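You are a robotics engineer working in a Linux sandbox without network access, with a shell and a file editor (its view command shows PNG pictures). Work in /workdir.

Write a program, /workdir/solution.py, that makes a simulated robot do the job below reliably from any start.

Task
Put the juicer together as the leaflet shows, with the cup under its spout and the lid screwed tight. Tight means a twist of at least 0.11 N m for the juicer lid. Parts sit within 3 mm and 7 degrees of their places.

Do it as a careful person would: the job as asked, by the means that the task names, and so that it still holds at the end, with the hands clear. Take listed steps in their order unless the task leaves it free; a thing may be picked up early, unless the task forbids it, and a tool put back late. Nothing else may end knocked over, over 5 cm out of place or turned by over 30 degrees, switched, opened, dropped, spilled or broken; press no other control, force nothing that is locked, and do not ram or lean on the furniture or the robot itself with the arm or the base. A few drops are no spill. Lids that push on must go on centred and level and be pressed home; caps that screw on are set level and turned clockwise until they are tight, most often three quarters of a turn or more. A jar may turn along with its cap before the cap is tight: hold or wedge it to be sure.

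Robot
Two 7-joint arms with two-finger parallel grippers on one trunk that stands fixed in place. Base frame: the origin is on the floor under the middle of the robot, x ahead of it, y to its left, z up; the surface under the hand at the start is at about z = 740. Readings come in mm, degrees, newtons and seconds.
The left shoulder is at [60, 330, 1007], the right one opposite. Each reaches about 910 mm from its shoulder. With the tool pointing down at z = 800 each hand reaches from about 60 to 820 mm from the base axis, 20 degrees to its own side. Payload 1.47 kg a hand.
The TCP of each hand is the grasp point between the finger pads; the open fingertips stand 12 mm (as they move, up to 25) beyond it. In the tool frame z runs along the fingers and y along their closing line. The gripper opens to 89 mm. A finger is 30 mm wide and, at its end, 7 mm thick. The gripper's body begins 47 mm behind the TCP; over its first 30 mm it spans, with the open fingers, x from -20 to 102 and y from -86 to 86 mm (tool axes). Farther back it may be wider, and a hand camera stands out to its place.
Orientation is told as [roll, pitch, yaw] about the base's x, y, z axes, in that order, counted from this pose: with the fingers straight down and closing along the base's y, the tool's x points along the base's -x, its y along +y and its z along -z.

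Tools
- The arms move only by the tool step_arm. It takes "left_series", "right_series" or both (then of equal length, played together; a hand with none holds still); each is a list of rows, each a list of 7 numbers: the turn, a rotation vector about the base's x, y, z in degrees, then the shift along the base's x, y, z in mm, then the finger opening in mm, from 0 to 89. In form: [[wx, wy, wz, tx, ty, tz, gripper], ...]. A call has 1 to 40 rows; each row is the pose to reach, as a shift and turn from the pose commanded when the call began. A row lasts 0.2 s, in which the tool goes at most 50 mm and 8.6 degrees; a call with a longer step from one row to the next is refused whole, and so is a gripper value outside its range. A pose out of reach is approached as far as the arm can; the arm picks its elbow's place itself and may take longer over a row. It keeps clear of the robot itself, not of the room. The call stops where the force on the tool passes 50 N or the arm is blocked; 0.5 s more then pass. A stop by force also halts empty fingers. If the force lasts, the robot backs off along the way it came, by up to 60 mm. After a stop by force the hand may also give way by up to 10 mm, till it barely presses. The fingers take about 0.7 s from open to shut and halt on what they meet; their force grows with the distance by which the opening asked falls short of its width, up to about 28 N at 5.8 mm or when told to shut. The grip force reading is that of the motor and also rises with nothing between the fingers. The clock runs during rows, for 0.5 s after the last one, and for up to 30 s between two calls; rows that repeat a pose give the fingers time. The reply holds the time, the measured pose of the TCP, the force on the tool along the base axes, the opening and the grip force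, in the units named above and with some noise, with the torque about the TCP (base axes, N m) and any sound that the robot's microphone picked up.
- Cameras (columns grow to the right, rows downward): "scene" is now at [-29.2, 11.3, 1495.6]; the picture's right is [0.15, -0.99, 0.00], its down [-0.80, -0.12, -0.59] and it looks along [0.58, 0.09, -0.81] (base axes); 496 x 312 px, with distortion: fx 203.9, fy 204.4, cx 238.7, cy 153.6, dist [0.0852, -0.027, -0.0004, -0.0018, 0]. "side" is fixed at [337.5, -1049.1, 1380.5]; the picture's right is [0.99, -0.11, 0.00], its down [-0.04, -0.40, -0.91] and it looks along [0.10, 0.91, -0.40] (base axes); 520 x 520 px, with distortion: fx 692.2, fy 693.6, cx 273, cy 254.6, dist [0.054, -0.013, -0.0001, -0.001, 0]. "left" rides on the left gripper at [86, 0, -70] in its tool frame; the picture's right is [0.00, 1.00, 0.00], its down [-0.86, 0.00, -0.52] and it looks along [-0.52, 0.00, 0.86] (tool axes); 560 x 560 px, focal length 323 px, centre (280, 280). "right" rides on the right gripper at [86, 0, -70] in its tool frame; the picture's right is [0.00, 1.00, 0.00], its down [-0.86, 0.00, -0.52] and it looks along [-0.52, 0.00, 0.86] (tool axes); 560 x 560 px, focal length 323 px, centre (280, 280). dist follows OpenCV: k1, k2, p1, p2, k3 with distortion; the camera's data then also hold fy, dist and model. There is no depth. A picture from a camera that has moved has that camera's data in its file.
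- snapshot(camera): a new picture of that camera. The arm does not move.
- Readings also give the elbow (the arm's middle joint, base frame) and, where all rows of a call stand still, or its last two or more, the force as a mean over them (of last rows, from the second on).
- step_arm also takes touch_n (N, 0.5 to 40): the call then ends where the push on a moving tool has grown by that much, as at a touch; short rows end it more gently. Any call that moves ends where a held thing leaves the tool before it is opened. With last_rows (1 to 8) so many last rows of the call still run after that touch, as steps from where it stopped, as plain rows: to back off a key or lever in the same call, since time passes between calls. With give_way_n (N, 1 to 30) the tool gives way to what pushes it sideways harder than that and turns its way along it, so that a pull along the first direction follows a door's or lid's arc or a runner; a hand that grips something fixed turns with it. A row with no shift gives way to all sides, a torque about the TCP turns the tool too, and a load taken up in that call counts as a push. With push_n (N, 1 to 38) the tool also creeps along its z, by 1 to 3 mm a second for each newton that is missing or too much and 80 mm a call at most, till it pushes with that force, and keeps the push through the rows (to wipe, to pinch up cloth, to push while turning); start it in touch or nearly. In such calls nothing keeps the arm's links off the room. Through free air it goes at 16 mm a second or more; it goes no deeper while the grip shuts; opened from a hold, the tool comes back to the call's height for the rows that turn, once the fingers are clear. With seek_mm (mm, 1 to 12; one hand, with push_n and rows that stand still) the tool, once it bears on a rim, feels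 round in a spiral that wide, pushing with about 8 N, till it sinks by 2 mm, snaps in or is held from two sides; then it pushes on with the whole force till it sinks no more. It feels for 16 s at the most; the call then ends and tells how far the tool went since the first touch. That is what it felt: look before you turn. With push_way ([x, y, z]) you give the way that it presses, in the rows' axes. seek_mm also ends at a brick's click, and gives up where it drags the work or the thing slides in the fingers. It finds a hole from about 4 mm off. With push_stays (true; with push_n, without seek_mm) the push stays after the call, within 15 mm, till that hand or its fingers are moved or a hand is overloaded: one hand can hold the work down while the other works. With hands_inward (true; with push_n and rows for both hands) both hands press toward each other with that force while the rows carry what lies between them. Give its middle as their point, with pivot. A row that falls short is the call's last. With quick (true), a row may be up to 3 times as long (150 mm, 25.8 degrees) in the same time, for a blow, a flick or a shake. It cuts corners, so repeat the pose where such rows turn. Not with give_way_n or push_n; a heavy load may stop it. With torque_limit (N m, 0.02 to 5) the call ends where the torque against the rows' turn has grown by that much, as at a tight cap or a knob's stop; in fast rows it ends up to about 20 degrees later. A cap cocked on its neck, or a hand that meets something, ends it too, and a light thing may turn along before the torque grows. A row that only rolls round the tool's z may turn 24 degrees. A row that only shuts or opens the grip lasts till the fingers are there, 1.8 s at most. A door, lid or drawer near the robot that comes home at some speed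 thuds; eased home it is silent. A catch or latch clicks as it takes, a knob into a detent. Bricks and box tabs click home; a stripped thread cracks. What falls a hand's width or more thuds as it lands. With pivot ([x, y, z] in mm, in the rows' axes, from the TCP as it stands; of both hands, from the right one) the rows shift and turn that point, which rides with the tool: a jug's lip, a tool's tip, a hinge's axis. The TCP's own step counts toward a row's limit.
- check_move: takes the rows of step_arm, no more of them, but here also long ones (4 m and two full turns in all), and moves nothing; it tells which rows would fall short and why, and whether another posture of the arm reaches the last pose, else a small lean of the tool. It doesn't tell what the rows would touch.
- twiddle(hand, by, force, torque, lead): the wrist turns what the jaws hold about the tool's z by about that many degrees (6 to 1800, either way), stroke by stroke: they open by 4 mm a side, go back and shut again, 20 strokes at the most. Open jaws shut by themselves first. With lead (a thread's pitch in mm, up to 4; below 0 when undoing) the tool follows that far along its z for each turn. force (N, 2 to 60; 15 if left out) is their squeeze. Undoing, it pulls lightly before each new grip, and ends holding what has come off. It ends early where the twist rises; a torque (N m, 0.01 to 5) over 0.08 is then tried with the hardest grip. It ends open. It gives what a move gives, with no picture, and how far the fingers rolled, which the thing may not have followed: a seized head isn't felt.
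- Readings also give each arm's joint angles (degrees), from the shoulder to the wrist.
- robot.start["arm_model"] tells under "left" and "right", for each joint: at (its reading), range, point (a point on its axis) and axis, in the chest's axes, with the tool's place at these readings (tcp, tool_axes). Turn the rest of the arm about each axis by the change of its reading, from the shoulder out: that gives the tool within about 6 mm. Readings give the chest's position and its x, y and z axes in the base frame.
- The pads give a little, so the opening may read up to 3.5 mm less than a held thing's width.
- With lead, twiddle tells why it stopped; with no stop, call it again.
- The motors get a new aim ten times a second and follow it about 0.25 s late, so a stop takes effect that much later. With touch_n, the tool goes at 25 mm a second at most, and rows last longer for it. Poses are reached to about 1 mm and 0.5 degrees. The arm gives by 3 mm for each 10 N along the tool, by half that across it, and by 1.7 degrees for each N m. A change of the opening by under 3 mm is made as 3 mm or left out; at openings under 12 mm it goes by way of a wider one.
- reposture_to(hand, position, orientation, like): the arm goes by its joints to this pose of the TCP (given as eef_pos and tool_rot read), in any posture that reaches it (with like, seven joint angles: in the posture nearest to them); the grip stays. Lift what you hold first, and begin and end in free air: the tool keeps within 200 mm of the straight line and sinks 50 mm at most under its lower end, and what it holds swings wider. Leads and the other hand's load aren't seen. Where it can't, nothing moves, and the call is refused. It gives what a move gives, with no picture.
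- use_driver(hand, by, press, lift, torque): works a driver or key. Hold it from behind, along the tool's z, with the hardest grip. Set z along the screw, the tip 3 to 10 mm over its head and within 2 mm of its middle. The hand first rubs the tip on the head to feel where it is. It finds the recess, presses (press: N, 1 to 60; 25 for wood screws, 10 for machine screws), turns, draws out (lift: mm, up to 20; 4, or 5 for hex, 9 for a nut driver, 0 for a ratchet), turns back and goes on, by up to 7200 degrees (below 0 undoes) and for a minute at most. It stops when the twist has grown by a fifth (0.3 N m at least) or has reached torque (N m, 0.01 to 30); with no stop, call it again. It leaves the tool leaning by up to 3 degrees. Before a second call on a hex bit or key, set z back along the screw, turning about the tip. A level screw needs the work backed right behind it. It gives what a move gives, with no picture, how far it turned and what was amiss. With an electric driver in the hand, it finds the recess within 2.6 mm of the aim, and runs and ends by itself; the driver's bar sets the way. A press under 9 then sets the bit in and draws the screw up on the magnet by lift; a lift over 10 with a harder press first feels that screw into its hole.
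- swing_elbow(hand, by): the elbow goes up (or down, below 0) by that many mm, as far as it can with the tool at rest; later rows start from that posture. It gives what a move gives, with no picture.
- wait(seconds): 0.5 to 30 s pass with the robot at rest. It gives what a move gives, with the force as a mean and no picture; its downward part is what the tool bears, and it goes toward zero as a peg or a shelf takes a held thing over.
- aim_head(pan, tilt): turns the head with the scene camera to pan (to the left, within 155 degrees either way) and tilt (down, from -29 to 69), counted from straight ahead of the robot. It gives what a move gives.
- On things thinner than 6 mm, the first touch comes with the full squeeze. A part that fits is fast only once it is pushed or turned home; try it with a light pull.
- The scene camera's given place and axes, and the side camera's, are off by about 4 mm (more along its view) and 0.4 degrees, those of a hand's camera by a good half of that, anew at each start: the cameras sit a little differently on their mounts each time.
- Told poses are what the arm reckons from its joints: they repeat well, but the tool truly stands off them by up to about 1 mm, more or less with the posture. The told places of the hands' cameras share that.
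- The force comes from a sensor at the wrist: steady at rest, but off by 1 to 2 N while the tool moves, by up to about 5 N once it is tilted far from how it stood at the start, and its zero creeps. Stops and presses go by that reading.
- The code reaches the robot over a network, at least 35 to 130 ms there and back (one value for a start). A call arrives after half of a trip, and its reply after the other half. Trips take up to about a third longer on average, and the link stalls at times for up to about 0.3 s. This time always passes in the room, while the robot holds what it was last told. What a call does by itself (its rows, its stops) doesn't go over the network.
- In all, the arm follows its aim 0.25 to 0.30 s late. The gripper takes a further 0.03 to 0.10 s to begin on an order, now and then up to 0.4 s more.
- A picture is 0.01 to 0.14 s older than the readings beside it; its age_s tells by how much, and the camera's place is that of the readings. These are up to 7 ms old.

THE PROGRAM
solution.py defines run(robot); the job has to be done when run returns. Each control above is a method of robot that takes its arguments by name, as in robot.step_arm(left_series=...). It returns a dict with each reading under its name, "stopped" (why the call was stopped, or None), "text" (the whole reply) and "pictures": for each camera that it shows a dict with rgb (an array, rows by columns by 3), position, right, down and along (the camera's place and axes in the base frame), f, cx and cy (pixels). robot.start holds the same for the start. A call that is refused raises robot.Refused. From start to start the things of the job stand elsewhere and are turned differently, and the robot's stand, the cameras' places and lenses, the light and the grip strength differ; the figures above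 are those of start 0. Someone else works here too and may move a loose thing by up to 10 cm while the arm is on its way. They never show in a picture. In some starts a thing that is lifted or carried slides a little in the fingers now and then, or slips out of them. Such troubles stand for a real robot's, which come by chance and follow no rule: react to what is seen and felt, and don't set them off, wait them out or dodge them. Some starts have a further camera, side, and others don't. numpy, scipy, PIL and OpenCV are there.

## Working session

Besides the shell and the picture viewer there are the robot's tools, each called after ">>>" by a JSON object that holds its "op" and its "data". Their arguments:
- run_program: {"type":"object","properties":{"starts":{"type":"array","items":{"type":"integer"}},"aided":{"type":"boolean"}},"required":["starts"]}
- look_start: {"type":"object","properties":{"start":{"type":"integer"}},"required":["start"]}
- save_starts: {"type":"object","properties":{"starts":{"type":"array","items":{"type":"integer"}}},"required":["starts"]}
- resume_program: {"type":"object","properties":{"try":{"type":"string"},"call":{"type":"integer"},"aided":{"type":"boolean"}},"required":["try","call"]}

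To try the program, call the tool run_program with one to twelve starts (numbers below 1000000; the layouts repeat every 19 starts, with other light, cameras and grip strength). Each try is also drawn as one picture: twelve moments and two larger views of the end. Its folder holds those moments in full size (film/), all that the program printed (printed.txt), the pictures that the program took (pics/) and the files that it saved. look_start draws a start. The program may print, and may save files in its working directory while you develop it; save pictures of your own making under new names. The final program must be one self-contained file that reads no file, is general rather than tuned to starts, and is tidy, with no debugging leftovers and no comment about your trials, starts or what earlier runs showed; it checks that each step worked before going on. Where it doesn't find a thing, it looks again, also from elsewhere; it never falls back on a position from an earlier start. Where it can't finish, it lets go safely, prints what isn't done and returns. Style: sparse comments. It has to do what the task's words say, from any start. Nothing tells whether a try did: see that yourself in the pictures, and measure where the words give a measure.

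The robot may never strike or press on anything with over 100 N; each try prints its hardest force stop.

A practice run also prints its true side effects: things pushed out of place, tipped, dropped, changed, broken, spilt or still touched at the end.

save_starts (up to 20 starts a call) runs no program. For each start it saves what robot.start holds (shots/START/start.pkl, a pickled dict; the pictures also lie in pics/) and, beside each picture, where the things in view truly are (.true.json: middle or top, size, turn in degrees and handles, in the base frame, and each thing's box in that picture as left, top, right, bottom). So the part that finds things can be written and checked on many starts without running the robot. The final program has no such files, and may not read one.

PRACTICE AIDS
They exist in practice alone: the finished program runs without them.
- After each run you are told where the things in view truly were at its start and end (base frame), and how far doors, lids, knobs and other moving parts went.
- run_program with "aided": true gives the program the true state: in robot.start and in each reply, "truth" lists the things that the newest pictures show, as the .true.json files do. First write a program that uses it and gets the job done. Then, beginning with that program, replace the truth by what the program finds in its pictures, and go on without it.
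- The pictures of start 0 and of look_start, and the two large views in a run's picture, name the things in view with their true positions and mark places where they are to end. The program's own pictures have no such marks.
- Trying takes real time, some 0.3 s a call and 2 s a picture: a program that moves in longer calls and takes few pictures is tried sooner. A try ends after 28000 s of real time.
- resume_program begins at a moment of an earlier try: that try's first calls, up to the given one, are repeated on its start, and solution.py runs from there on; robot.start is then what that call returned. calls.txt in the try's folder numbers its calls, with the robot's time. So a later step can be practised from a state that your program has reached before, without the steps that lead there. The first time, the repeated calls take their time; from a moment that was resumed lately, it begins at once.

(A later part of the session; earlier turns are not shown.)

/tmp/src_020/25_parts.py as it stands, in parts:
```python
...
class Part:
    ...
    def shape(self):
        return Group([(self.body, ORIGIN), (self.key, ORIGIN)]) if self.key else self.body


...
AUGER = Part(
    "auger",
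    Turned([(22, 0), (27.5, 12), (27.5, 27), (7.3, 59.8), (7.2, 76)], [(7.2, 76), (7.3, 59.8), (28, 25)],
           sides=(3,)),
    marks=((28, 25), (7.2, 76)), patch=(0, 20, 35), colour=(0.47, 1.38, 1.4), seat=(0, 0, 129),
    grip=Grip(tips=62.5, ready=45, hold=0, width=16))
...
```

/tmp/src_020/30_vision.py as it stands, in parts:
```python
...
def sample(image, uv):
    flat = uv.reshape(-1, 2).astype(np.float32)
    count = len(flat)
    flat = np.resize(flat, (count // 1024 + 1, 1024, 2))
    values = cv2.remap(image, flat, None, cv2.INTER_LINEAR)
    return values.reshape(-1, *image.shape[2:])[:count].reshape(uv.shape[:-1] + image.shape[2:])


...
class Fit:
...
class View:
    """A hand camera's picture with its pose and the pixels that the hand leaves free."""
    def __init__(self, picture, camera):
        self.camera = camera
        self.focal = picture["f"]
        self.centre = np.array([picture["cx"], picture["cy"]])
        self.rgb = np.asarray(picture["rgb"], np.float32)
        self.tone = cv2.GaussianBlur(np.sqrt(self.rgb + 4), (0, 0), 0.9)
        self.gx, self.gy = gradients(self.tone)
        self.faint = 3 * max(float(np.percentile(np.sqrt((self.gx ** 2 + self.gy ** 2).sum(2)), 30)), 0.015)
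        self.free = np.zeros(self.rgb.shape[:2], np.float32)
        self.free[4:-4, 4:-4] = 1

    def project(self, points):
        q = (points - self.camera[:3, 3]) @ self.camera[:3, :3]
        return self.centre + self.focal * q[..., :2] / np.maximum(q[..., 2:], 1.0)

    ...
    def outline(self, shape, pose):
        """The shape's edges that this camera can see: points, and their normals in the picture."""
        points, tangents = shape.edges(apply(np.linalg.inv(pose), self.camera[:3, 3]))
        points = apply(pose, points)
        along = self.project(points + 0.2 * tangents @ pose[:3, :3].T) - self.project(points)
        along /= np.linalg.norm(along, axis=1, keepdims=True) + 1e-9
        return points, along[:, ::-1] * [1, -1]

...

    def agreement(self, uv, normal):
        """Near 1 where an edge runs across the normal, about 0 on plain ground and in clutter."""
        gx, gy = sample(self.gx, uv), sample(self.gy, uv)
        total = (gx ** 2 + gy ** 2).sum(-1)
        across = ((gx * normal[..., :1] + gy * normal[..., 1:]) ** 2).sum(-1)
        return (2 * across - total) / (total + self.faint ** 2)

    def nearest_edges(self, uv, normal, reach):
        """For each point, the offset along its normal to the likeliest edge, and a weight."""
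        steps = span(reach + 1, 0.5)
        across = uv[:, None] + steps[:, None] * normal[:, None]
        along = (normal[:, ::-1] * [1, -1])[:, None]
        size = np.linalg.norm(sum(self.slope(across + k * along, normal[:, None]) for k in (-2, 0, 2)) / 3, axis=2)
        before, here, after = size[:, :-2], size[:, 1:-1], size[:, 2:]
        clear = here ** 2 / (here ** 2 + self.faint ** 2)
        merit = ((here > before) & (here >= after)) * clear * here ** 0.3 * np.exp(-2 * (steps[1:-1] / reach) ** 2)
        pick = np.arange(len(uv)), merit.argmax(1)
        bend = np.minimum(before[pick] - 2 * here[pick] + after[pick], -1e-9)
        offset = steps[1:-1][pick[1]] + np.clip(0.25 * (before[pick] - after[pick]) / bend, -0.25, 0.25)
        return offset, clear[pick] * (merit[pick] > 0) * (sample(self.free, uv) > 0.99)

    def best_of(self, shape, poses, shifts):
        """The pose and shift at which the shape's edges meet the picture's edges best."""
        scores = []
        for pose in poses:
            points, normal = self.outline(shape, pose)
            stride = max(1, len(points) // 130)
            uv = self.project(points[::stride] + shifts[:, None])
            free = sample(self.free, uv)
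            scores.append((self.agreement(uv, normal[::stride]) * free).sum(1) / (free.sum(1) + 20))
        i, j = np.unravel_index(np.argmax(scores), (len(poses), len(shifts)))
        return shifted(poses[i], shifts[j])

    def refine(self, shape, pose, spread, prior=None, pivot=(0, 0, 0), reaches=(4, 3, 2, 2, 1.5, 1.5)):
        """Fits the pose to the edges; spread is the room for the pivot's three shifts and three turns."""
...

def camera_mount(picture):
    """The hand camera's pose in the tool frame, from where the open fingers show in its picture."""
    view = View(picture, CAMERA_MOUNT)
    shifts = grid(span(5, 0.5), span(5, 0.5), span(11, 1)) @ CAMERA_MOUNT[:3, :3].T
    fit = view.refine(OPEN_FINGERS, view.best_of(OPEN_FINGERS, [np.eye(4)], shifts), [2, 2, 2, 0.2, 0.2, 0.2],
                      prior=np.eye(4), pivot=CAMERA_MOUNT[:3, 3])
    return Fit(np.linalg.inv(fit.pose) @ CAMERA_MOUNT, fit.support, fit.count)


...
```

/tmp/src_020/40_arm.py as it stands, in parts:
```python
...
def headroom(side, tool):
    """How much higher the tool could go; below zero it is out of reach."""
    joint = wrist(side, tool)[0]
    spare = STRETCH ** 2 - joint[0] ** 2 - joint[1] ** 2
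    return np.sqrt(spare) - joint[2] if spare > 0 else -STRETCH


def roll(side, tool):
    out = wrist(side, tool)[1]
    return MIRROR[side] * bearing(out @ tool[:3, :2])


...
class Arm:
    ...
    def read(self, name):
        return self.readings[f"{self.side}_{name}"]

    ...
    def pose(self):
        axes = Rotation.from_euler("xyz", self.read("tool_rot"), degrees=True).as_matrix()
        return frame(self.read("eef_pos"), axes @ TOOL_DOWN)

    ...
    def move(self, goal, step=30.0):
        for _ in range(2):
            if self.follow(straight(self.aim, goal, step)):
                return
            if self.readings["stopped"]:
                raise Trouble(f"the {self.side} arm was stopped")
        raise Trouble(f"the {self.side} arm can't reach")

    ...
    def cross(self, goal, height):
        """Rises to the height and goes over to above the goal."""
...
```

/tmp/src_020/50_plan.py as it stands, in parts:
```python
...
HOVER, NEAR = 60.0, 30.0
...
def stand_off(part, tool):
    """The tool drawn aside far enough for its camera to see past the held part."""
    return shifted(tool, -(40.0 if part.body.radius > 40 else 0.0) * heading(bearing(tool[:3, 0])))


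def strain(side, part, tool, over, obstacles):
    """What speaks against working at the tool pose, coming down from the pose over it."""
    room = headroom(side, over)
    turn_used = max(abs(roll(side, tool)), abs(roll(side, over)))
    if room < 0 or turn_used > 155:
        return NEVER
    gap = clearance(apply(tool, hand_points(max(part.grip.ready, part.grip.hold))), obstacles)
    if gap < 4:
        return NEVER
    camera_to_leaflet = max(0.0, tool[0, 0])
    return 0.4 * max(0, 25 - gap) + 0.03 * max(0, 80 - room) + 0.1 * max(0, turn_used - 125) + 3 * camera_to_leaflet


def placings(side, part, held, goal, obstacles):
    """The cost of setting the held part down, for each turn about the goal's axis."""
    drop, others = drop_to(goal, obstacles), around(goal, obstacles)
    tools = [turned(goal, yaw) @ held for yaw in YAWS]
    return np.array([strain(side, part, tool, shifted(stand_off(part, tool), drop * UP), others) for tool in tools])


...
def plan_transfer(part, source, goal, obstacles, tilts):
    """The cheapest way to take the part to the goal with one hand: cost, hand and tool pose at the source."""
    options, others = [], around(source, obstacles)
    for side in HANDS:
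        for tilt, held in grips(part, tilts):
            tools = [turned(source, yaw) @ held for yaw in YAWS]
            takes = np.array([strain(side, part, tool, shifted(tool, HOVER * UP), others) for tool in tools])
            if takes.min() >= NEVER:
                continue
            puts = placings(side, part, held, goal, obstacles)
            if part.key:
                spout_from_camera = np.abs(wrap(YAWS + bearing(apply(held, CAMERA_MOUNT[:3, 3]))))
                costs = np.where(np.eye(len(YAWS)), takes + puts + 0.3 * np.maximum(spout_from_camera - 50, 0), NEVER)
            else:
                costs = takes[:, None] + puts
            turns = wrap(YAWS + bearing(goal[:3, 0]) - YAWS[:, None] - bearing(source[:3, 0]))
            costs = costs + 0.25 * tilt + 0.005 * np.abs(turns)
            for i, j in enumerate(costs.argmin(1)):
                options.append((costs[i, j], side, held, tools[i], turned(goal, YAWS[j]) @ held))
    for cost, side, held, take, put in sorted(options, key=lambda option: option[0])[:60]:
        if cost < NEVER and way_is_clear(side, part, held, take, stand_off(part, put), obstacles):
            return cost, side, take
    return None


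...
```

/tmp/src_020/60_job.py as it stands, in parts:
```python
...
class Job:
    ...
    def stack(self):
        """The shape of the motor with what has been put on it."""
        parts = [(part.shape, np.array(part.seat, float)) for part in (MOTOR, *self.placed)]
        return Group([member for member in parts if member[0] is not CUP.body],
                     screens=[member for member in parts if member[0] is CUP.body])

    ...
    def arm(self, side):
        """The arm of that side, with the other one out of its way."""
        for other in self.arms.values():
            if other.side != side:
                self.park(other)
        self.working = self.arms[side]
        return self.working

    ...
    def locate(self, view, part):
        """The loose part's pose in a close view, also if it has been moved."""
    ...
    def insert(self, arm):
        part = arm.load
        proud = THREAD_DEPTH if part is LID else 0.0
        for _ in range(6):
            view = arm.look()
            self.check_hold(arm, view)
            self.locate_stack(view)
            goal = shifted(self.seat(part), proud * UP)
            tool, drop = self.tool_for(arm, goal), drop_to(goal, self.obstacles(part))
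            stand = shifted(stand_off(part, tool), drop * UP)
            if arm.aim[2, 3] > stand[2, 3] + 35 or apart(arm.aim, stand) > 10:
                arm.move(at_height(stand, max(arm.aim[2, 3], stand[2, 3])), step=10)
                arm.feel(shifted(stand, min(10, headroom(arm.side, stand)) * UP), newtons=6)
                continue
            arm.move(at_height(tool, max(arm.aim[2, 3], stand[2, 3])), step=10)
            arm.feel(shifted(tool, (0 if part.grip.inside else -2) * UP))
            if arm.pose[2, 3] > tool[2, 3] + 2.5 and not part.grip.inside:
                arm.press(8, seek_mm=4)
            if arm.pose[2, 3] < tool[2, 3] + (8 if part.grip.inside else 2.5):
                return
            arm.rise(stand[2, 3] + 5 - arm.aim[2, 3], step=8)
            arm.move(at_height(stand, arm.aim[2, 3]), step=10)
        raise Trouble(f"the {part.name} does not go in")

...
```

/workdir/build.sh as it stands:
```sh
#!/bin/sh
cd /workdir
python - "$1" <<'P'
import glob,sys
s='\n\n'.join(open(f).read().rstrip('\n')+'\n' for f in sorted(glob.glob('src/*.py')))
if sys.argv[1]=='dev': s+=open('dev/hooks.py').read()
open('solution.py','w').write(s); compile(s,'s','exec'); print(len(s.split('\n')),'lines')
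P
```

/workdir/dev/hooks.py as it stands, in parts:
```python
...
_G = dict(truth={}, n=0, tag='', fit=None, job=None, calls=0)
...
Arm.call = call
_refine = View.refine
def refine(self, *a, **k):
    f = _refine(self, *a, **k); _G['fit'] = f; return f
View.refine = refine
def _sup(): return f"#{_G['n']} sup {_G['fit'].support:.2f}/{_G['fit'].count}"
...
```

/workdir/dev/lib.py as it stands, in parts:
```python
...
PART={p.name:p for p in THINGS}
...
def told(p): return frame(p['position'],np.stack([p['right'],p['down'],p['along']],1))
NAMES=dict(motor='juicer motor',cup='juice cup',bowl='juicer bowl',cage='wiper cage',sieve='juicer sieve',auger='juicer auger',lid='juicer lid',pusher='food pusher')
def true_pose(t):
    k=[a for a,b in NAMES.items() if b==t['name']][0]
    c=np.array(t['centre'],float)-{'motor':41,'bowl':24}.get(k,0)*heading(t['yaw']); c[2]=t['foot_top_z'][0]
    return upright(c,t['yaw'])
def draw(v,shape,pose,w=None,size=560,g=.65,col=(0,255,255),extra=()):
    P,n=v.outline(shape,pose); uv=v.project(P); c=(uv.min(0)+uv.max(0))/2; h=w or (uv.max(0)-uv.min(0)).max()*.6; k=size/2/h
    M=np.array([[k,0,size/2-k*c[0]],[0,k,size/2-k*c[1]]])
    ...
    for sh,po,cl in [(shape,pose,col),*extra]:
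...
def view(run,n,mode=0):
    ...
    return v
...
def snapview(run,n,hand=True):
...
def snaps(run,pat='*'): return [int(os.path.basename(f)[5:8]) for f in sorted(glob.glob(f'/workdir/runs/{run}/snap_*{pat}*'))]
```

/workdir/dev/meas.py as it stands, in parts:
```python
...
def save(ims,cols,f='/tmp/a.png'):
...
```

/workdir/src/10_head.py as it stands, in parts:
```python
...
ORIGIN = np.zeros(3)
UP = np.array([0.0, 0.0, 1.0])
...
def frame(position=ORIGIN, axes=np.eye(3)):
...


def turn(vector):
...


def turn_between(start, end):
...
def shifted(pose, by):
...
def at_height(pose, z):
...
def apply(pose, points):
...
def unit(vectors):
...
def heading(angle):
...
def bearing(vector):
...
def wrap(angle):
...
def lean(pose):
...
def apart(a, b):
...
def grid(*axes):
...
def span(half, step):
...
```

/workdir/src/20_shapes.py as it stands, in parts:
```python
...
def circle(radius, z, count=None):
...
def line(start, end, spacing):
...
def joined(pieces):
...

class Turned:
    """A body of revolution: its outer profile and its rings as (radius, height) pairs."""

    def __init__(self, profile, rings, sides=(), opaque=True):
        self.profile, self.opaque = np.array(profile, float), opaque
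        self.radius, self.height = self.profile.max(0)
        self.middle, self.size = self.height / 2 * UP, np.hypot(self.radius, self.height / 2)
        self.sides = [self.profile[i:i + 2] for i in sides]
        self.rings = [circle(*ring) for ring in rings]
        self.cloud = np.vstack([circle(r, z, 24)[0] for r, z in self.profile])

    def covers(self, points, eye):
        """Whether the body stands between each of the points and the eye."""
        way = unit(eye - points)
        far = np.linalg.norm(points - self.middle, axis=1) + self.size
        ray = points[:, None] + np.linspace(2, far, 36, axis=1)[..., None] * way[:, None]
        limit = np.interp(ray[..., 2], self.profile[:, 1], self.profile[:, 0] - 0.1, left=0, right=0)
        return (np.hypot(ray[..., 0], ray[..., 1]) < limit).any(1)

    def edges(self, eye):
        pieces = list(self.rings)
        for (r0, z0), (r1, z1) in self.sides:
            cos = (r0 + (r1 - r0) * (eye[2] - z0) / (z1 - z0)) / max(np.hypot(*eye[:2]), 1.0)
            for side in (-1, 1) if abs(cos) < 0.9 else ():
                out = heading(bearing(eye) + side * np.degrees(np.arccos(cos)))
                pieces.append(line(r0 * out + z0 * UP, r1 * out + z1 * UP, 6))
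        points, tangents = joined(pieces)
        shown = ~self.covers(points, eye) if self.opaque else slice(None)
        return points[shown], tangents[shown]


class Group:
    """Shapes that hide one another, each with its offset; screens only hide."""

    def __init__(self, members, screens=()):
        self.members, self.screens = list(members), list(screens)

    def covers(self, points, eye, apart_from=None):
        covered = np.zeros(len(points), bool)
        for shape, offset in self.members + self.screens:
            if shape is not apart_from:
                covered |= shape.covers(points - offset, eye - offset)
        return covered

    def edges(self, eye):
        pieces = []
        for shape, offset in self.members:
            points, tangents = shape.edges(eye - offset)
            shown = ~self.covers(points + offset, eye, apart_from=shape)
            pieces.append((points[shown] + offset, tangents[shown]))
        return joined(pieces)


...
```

View /tmp/a.png

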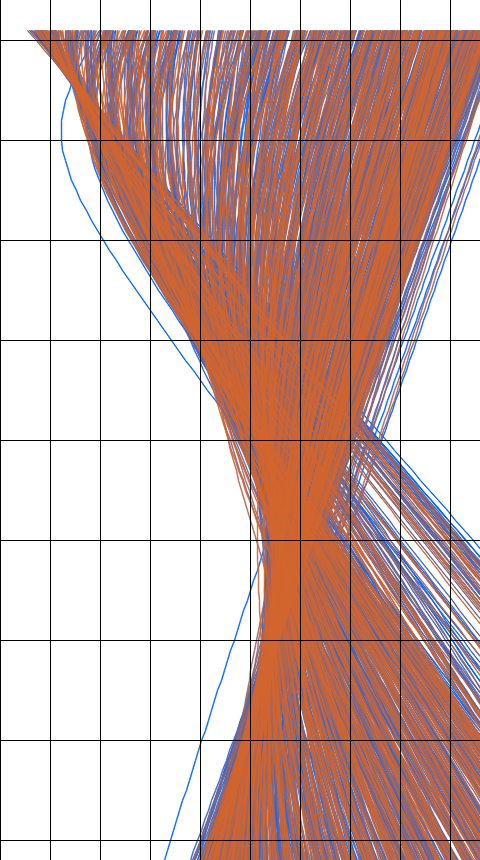

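```bash
cd /workdir && python - <<'P'
s=open('src/20_shapes.py').read()
old=s[s.index('class Turned:'):s.index('class Group:')]
new='''class Turned:
    """A body of revolution: its outer profile and its sharp rings as (radius, height) pairs.

    The sides are those stretches of the profile whose contour shows.
    """

    def __init__(self, profile, rings, sides=(), opaque=True):
        self.profile, self.sides, self.opaque = np.array(profile, float), sides, opaque
        self.radius, self.height = self.profile.max(0)
        self.middle, self.size = self.height / 2 * UP, np.hypot(self.radius, self.height / 2)
        self.rings = [circle(*ring) for ring in rings]
        self.cloud = np.vstack([circle(r, z, 24)[0] for r, z in self.profile])

    def covers(self, points, eye):
        """Whether the body stands between each of the points and the eye."""
        far = np.linalg.norm(points - self.middle, axis=1) + self.size
        ray = points[:, None] + np.linspace(2, far, 36, axis=1)[..., None] * unit(eye - points)[:, None]
        limit = np.interp(ray[..., 2], self.profile[:, 1], self.profile[:, 0] - 0.15, left=0, right=0)
        return (np.hypot(ray[..., 0], ray[..., 1]) < limit).any(1)

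    def contour(self, eye):
        """Lines along the sides where they turn away from the eye, and the arcs that join them."""
        grazing = {}
        for i in self.sides:
            (r0, z0), (r1, z1) = self.profile[i:i + 2]
            cos = (r0 + (r1 - r0) * (eye[2] - z0) / (z1 - z0)) / max(np.hypot(*eye[:2]), 1.0)
            grazing[i] = np.degrees(np.arccos(np.clip(cos, -1, 1)))
            for way in (-1, 1) if abs(cos) < 0.9 else ():
                out = heading(bearing(eye) + way * grazing[i])
                yield line(r0 * out + z0 * UP, r1 * out + z1 * UP, 4)
            if i - 1 in grazing:
                points, tangents = circle(r0, z0)
                away = np.abs(wrap(bearing(points.T) - bearing(eye)))
                between = (away > grazing[i - 1]) & (away < grazing[i])
                yield points[between], tangents[between]

    def edges(self, eye):
        points, tangents = joined([*self.rings, *self.contour(eye)])
        shown = ~self.covers(points, eye) if self.opaque else slice(None)
        return points[shown], tangents[shown]


'''
open('src/20_shapes.py','w').write(s.replace(old,new))
s=open('src/25_parts.py').read()
s=s.replace('''    Turned([(22, 0), (27.5, 12), (27.5, 27), (7.3, 59.8), (7.2, 76)], [(7.2, 76), (7.3, 59.8), (28, 25)],
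           sides=(3,)),''','''    Turned([(21.5, 0), (26, 14), (27.8, 27), (25.5, 38), (20, 50), (8, 60), (7.9, 76)],
           [(7.9, 75.6), (8.1, 60), (21.5, 0)], sides=range(6)),''')
open('src/25_parts.py','w').write(s)
P
cat > /tmp/t.py <<'P'
exec(open('/workdir/dev/lib.py').read())
ims=[];res=[]
for s in range(8):
  r=f'020_start{s}'
  for n in snaps(r,'pick_auger')[:2]:
    v=snapview(r,n); t=v.d['truth']['juicer auger']; po=true_pose(t)
    f=v.refine(AUGER.body,v.best_of(AUGER.body,[po],grid(span(3,1),span(3,1),[0])),[2,2,0,0,0,0]); 
    g=v.refine(AUGER.body,f.pose,[3,3,3,0,0,0])
    o=[]
    for rr,z in ((7.9,75.6),(8.1,60)):
        sh=Turned(AUGER.body.profile,[(rr,z)]); P,nn=v.outline(sh,f.pose); uv=v.project(P); off,w=v.nearest_edges(uv,nn,2.5)
        rad=unit((P-f.pose[:3,3])*[1,1,0]); A=np.stack([((v.project(P+.1*e)-uv)*nn).sum(1)/.1 for e in (rad,UP)],1)
        res.append((z,A*w[:,None],off*w))
    print(s,n,(f.pose-po)[:3,3].round(1),(g.pose-po)[:3,3].round(1),round(f.support,2),f.count)
    if len(ims)<4 and n%2: ims.append(draw(v,AUGER.body,f.pose,size=400,g=.5))
for z in (75.6,60):
    print(z,np.linalg.lstsq(np.vstack([a for q,a,b in res if q==z]),np.hstack([b for q,a,b in res if q==z]),rcond=None)[0])
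for n in (35,36):
    v=snapview('021_start7',n); c=np.array([244,181,764.])
    poses=[frame(c,turn(h*UP)@turn((0,117,0)))@frame(-38*UP) for h in range(0,360,10)]
    po=v.best_of(AUGER.body,poses,grid(span(5,1),span(5,1),[0])); f=v.refine(AUGER.body,po,[3,3,1,2,2,4],pivot=(0,0,38)); print(f.support,f.count,lean(f.pose))
    ims.append(draw(v,AUGER.body,f.pose,size=400,g=.5))
meas.save(ims,3)
P
python /tmp/t.py
```

```text
0 39 [0.8 0.3 0. ] [0.7 0.5 0.7] 0.71 104
0 40 [ 0.9  0.1 -0. ] [ 0.9 -0.1 -0.5] 0.68 103
1 34 [ 1.7 -0.4 -0. ] [ 1.7 -0.4  0. ] 0.84 104
1 35 [ 1.5  0.2 -0. ] [ 1.7  0.3 -0.4] 0.81 103
2 25 [ 0.2 -0.2 -0. ] [ 0.2 -0.2 -0.1] 0.8 100
2 26 [ 0.3  0.1 -0. ] [ 0.3  0.7 -0.9] 0.8 102
3 25 [0.5 0.  0. ] [ 0.2 -0.5  1. ] 0.75 103
3 26 [0.3 0.2 0. ] [ 0.1 -0.2  0.5] 0.77 104
4 27 [-0.1 -0.1  0. ] [-0.1 -0.2  0.2] 0.61 103
4 28 [-0.2 -0.2 -0. ] [-0.2 -0.1 -0.2] 0.59 104
5 40 [ 0.2 -0.2  0. ] [ 0.2 -0.4  0.3] 0.63 101
5 41 [ 0.1 -0.5  0. ] [ 0.  -0.6  0.2] 0.75 101
6 24 [-0.6 -0.2  0. ] [-0.7 -0.5  1. ] 0.74 102
6 25 [-0.8 -0.1  0. ] [-0.9 -0.3  0.4] 0.76 104
7 25 [ 0.2 -0.9  0. ] [ 0.1 -1.   0.3] 0.68 102
7 26 [-0.1 -0.6 -0. ] [ 0.3 -0.3 -0.9] 0.65 103
75.6 [-0.12214847 -0.08769703]
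60 [-0.07879228  0.67232383]
0.5285268612737418 70 117.03843735332734
0.628030362444771 102 119.00404887526362
```

View /tmp/a.png

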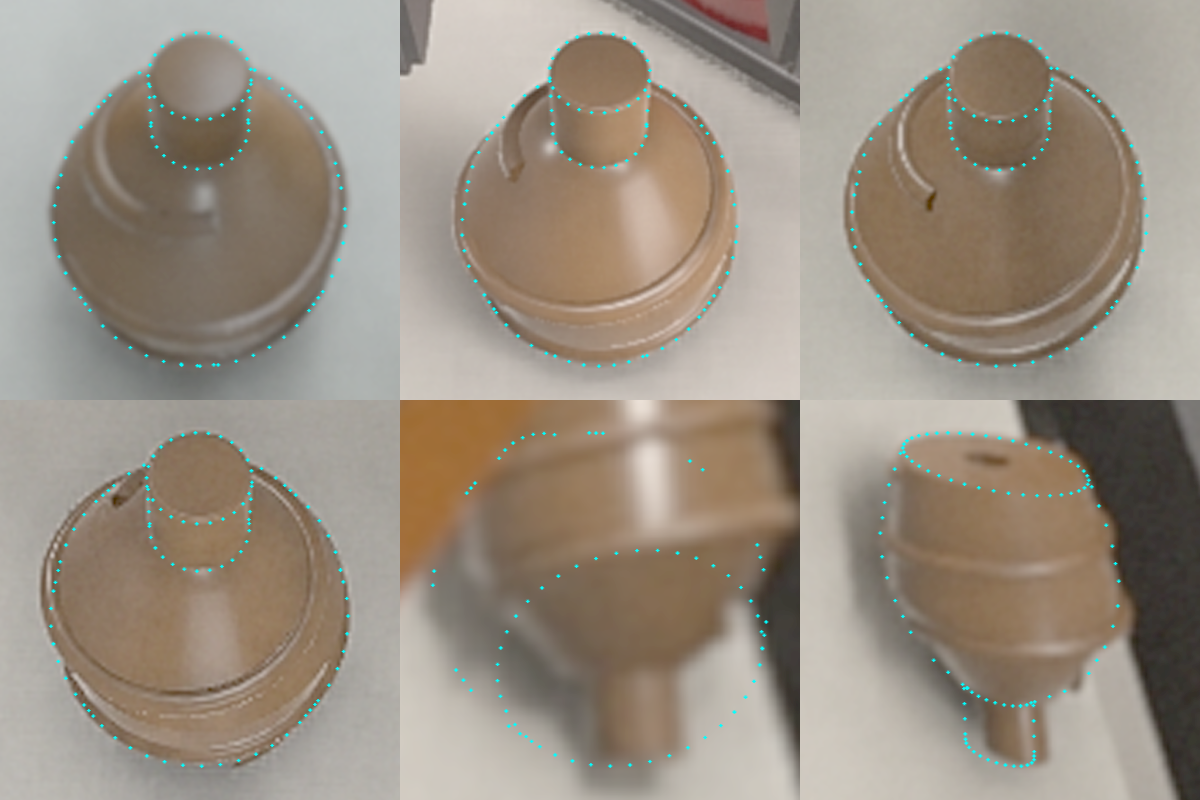

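```bash
cd /workdir && python - <<'P'
s=open('src/25_parts.py').read()
s=s.replace('''(20, 50), (8, 60), (7.9, 76)],
           [(7.9, 75.6), (8.1, 60), (21.5, 0)]''','''(20, 50), (7.9, 60.6), (7.8, 76)],
           [(7.8, 75.6), (8, 60.6), (21.5, 0)]''')
open('src/25_parts.py','w').write(s)

s=open('src/30_vision.py').read()
a=s.index('        self.free = np.zeros(self.rgb.shape[:2]')
s=s[:a]+'''        power = (self.gx ** 2 + self.gy ** 2).sum(2, keepdims=True) + self.faint ** 2
        self.grain = np.dstack([(self.gx ** 2 - self.gy ** 2).sum(2), 2 * (self.gx * self.gy).sum(2)]) / power
'''+s[a:]
a=s.index('    def agreement(self'); b=s.index('    def nearest_edges')
s=s[:a]+'''    def agreement(self, shape, poses, shifts, blur):
        """For each pose and shift, how well the picture's edges run along the shape's."""
        field = np.dstack([self.grain * self.free[..., None], self.free])
        if blur:
            distance = np.linalg.norm((poses[0] - self.camera)[:3, 3])
            field = cv2.GaussianBlur(field, (0, 0), blur * self.focal / distance)
        scores = []
        for pose in poses:
            points, normal = self.outline(shape, pose)
            stride = max(1, len(points) // (70 if blur else 130))
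            x, y = normal[::stride].T
            seen = sample(field, self.project(points[::stride] + shifts[:, None]))
            scores.append((seen[..., 0] @ (x * x - y * y) + seen[..., 1] @ (2 * x * y)) / (seen[..., 2].sum(1) + 20))
        return np.array(scores)

'''+s[b:]
a=s.index('    def best_of(self'); b=s.index('def camera_mount')
s=s[:a]+'''    def misfit(self, shape, pose, centre, reach):
        """How far the shape's edge points lie off the picture's edges, and how a change of pose moves them."""
        points, normal = self.outline(shape, pose)
        uv = self.project(points)
        shown = sample(self.free, uv) > 0.99
        pull = np.stack([((self.project(points + 0.1 * e) - uv) * normal).sum(1) / 0.1 for e in np.eye(3)], 1)
        columns = *self.nearest_edges(uv, normal, reach), pull, np.radians(np.cross(points - centre, pull))
        return np.column_stack(columns)[shown]


def best_of(views, shape, poses, shifts, blur=0.0):
    """The pose and shift at which the shape's edges meet those of the pictures best."""
    scores = sum(view.agreement(shape, poses, shifts, blur) for view in views)
    i, j = np.unravel_index(scores.argmax(), scores.shape)
    return shifted(poses[i], shifts[j])


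def refine(views, shape, pose, spread, prior=None, pivot=ORIGIN, reaches=(4, 3, 2, 2, 1.5, 1.5)):
    """Fits the pose to the edges; spread is the room for the pivot's three shifts and three turns."""
    prior = pose if prior is None else prior
    stiffness = np.diag(1 / np.maximum(spread, 1e-4) ** 2)
    for reach in reaches:
        centre = apply(pose, pivot)
        misfit = np.vstack([view.misfit(shape, pose, centre, reach) for view in views])
        offsets, weights, rows = misfit[:, 0], misfit[:, 1], misfit[:, 2:]
        drift = np.concatenate([centre - apply(prior, pivot), turn_between(prior, pose)])
        step = np.zeros(6)
        for _ in range(3):
            w = weights / (1 + ((offsets - rows @ step) / (0.3 * reach)) ** 2)
            step = np.linalg.solve(rows.T * w @ rows + stiffness, rows.T @ (w * offsets) - stiffness @ drift)
        pose = frame(centre + step[:3], turn(step[3:])) @ frame(-centre) @ pose
    return Fit(pose, weights[np.abs(offsets - rows @ step) < 1.0].sum() / max(len(rows), 1), len(rows))


'''+s[b:]
s=s.replace("return offset, clear[pick] * (merit[pick] > 0) * (sample(self.free, uv) > 0.99)","return offset, clear[pick] * (merit[pick] > 0)")
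s=s.replace("        along /= np.linalg.norm(along, axis=1, keepdims=True) + 1e-9\n        return points, along[:, ::-1] * [1, -1]","        return points, unit(along)[:, ::-1] * [1, -1]")
import re
def conv(t):
    t=t.replace('view.best_of(','best_of([view], ').replace('view.refine(','refine([view], ')
    return t
open('src/30_vision.py','w').write(conv(s))
s=open('src/60_job.py').read()
s=conv(s)
s=s.replace('''            arm.move(at_height(tool, max(arm.aim[2, 3], stand[2, 3])), step=10)
''','''            arm.move(at_height(tool, stand[2, 3] + min(10, headroom(arm.side, at_height(tool, stand[2, 3])))), step=10)
''')
open('src/60_job.py','w').write(s)
s=open('src/50_plan.py').read()
s=s.replace('''def strain(side, part, tool, over, obstacles):
    """What speaks against working at the tool pose, coming down from the pose over it."""
    room = headroom(side, over)
    turn_used = max(abs(roll(side, tool)), abs(roll(side, over)))
''','''def strain(side, part, tool, ways_in, obstacles):
    """What speaks against working at the tool pose, coming by the other poses."""
    room = min(headroom(side, pose) for pose in ways_in)
    turn_used = max(abs(roll(side, pose)) for pose in (tool, *ways_in))
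''')
s=s.replace("shifted(stand_off(part, tool), drop * UP), others) for tool in tools])","[shifted(pose, drop * UP) for pose in (tool, stand_off(part, tool))], others)\n                     for tool in tools])")
s=s.replace("shifted(tool, HOVER * UP), others)","[shifted(tool, HOVER * UP)], others)")
open('src/50_plan.py','w').write(s)
s=open('dev/hooks.py').read()
s=s.replace('''_refine = View.refine
def refine(self, *a, **k):
    f = _refine(self, *a, **k); _G['fit'] = f; return f
View.refine = refine''','''_refine = refine
def refine(*a, **k):
    f = _refine(*a, **k); _G['fit'] = f; return f''')
open('dev/hooks.py','w').write(s)
P
cat > /tmp/t.py <<'P'
exec(open('/workdir/dev/lib.py').read())
import time
class R: pass
def job_for(v):
    d=v.d; j=Job.__new__(Job); j.where={PART[k]:p for k,p in d['where'].items()}; j.placed=[PART[k] for k in d['placed']]; return j
for s in (1,3,6):
  r=f'020_start{s}'; out=[]
  for n in snaps(r,'pick_'):
    v=snapview(r,n); nm=glob.glob(f'runs/{r}/snap_{n:03d}*')[0].split('_')[-1][:-4]
    if v.d['load']: continue
    j=job_for(v); p=PART[nm]; t=time.time(); po=j.locate(v,p); tp=true_pose(v.d['truth'][NAMES[nm]])
    out.append(f"{nm}:{None if po is None else round(apart(po,tp),1)}")
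  print(*out)
P
python /tmp/t.py; for d in runs/020_start*; do grep -n -B6 "slipped out" $d/log.txt | grep -E "PICK|hold|CALL" | cut -c1-170; done
```

```text
cup:0.6 cup:0.7 cup:0.6 cup:0.5 bowl:1.5 bowl:1.3 cage:0.3 cage:0.5 sieve:0.6 sieve:0.4 sieve:0.4 sieve:0.7 auger:1.6 auger:1.4 lid:0.2 lid:0.2 pusher:1.1 pusher:1.0
cup:0.4 cup:0.5 bowl:0.8 bowl:0.8 cage:0.2 cage:0.3 sieve:0.3 sieve:0.4 auger:0.5 auger:0.3 lid:0.2 lid:0.2 pusher:0.9 pusher:0.9
cup:1.8 cup:1.6 bowl:0.8 bowl:0.8 cage:0.4 cage:0.2 sieve:1.1 sieve:0.9 auger:0.8 auger:1.0 auger:2.5 auger:2.1 auger:2.6 auger:1.0 lid:1.7 lid:1.6 pusher:1.9 pusher:1.9
16-[34 72s]   hold #6 sup 0.76/110 in hand [-16.2   0.3  85.9] gap 56.8 err [ 0.2 -0.5  0.6] lean 0.6/0 aim [ 0.2  0.3 -0.4] j3 4.3
17-[38 79s]   hold #7 sup 0.82/109 in hand [-16.1   0.1  85.7] gap 56.4 err [-0.7  0.6  1.1] lean 0.1/0 aim [-0.6  0.4  0.3] j3 12.6
19:[40 81s]   ** CALL step_arm the cup slipped out of the fingers at [653.6 187.1 988.5] stopped in row 5 (left hand): the held thing left the tool; the commanded pose is
24-[43 84s] PICK cup left yaw 40 tilt 15 roll -130 room 203
27-[55 97s]   hold #11 sup 0.82/112 in hand [-14.6   1.1  92.7] gap 55.6 err [-0.1 -0.6  1.5] lean 1.1/1 aim [-0.3  0.1 -0.1] j3 12.8
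28:[56 100s]   ** CALL step_arm the cup slipped out of the fingers at [ 657.9  187.9 1015.6] stopped in row 5 (left hand): the held thing left the tool; the commanded pos
99-[246 424s] PICK pusher left yaw 40 tilt 0 roll -92 room 411
102-[258 442s]   hold #51 sup 0.64/106 in hand [ 0.8 -0.5 98.8] gap 21.6 err [0.8 0.4 1.2] lean 0.4/0 aim [ 0.4  0.3 -0.5] j3 11.6
103:[259 445s]   ** CALL step_arm the pusher slipped out of the fingers at [ 385.3  -31.9 1149.4] stopped in row 9 (left hand): the held thing left the tool; the commande
47-[124 202s] PICK auger left yaw 80 tilt 0 roll -121 room 532
50-[138 222s]   hold #27 sup 0.64/52 in hand [-1.8  0.5 86.1] gap 15.6 err [0.  0.5 1.4] lean 1.4/0 aim [-0.1  0.1  0. ] j3 -25.9
51:[139 224s]   ** CALL step_arm the auger slipped out of the fingers at [ 339.4  439.1 1048.2] stopped in row 7 (left hand): the held thing left the tool; the commanded 
27-[93 173s] PICK bowl left yaw -101 tilt 0 roll 77 room 168
31-[108 195s]   hold #23 sup 0.62/256 in hand [ -0.6 -53.2  91.8] gap 4.8 err [-0.1 -2.2 -0.1] lean 0.3/0 dyaw 0.9 aim [ 0.   0.1 -0.4] j3 -1.3
32:[109 197s]   ** CALL step_arm the bowl slipped out of the fingers at [730.9 361.9 995.4] stopped in row 5 (left hand): the held thing left the tool; the commanded pose
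```

```bash
cd /workdir && ./build.sh dev
```

```text
1254 lines
```

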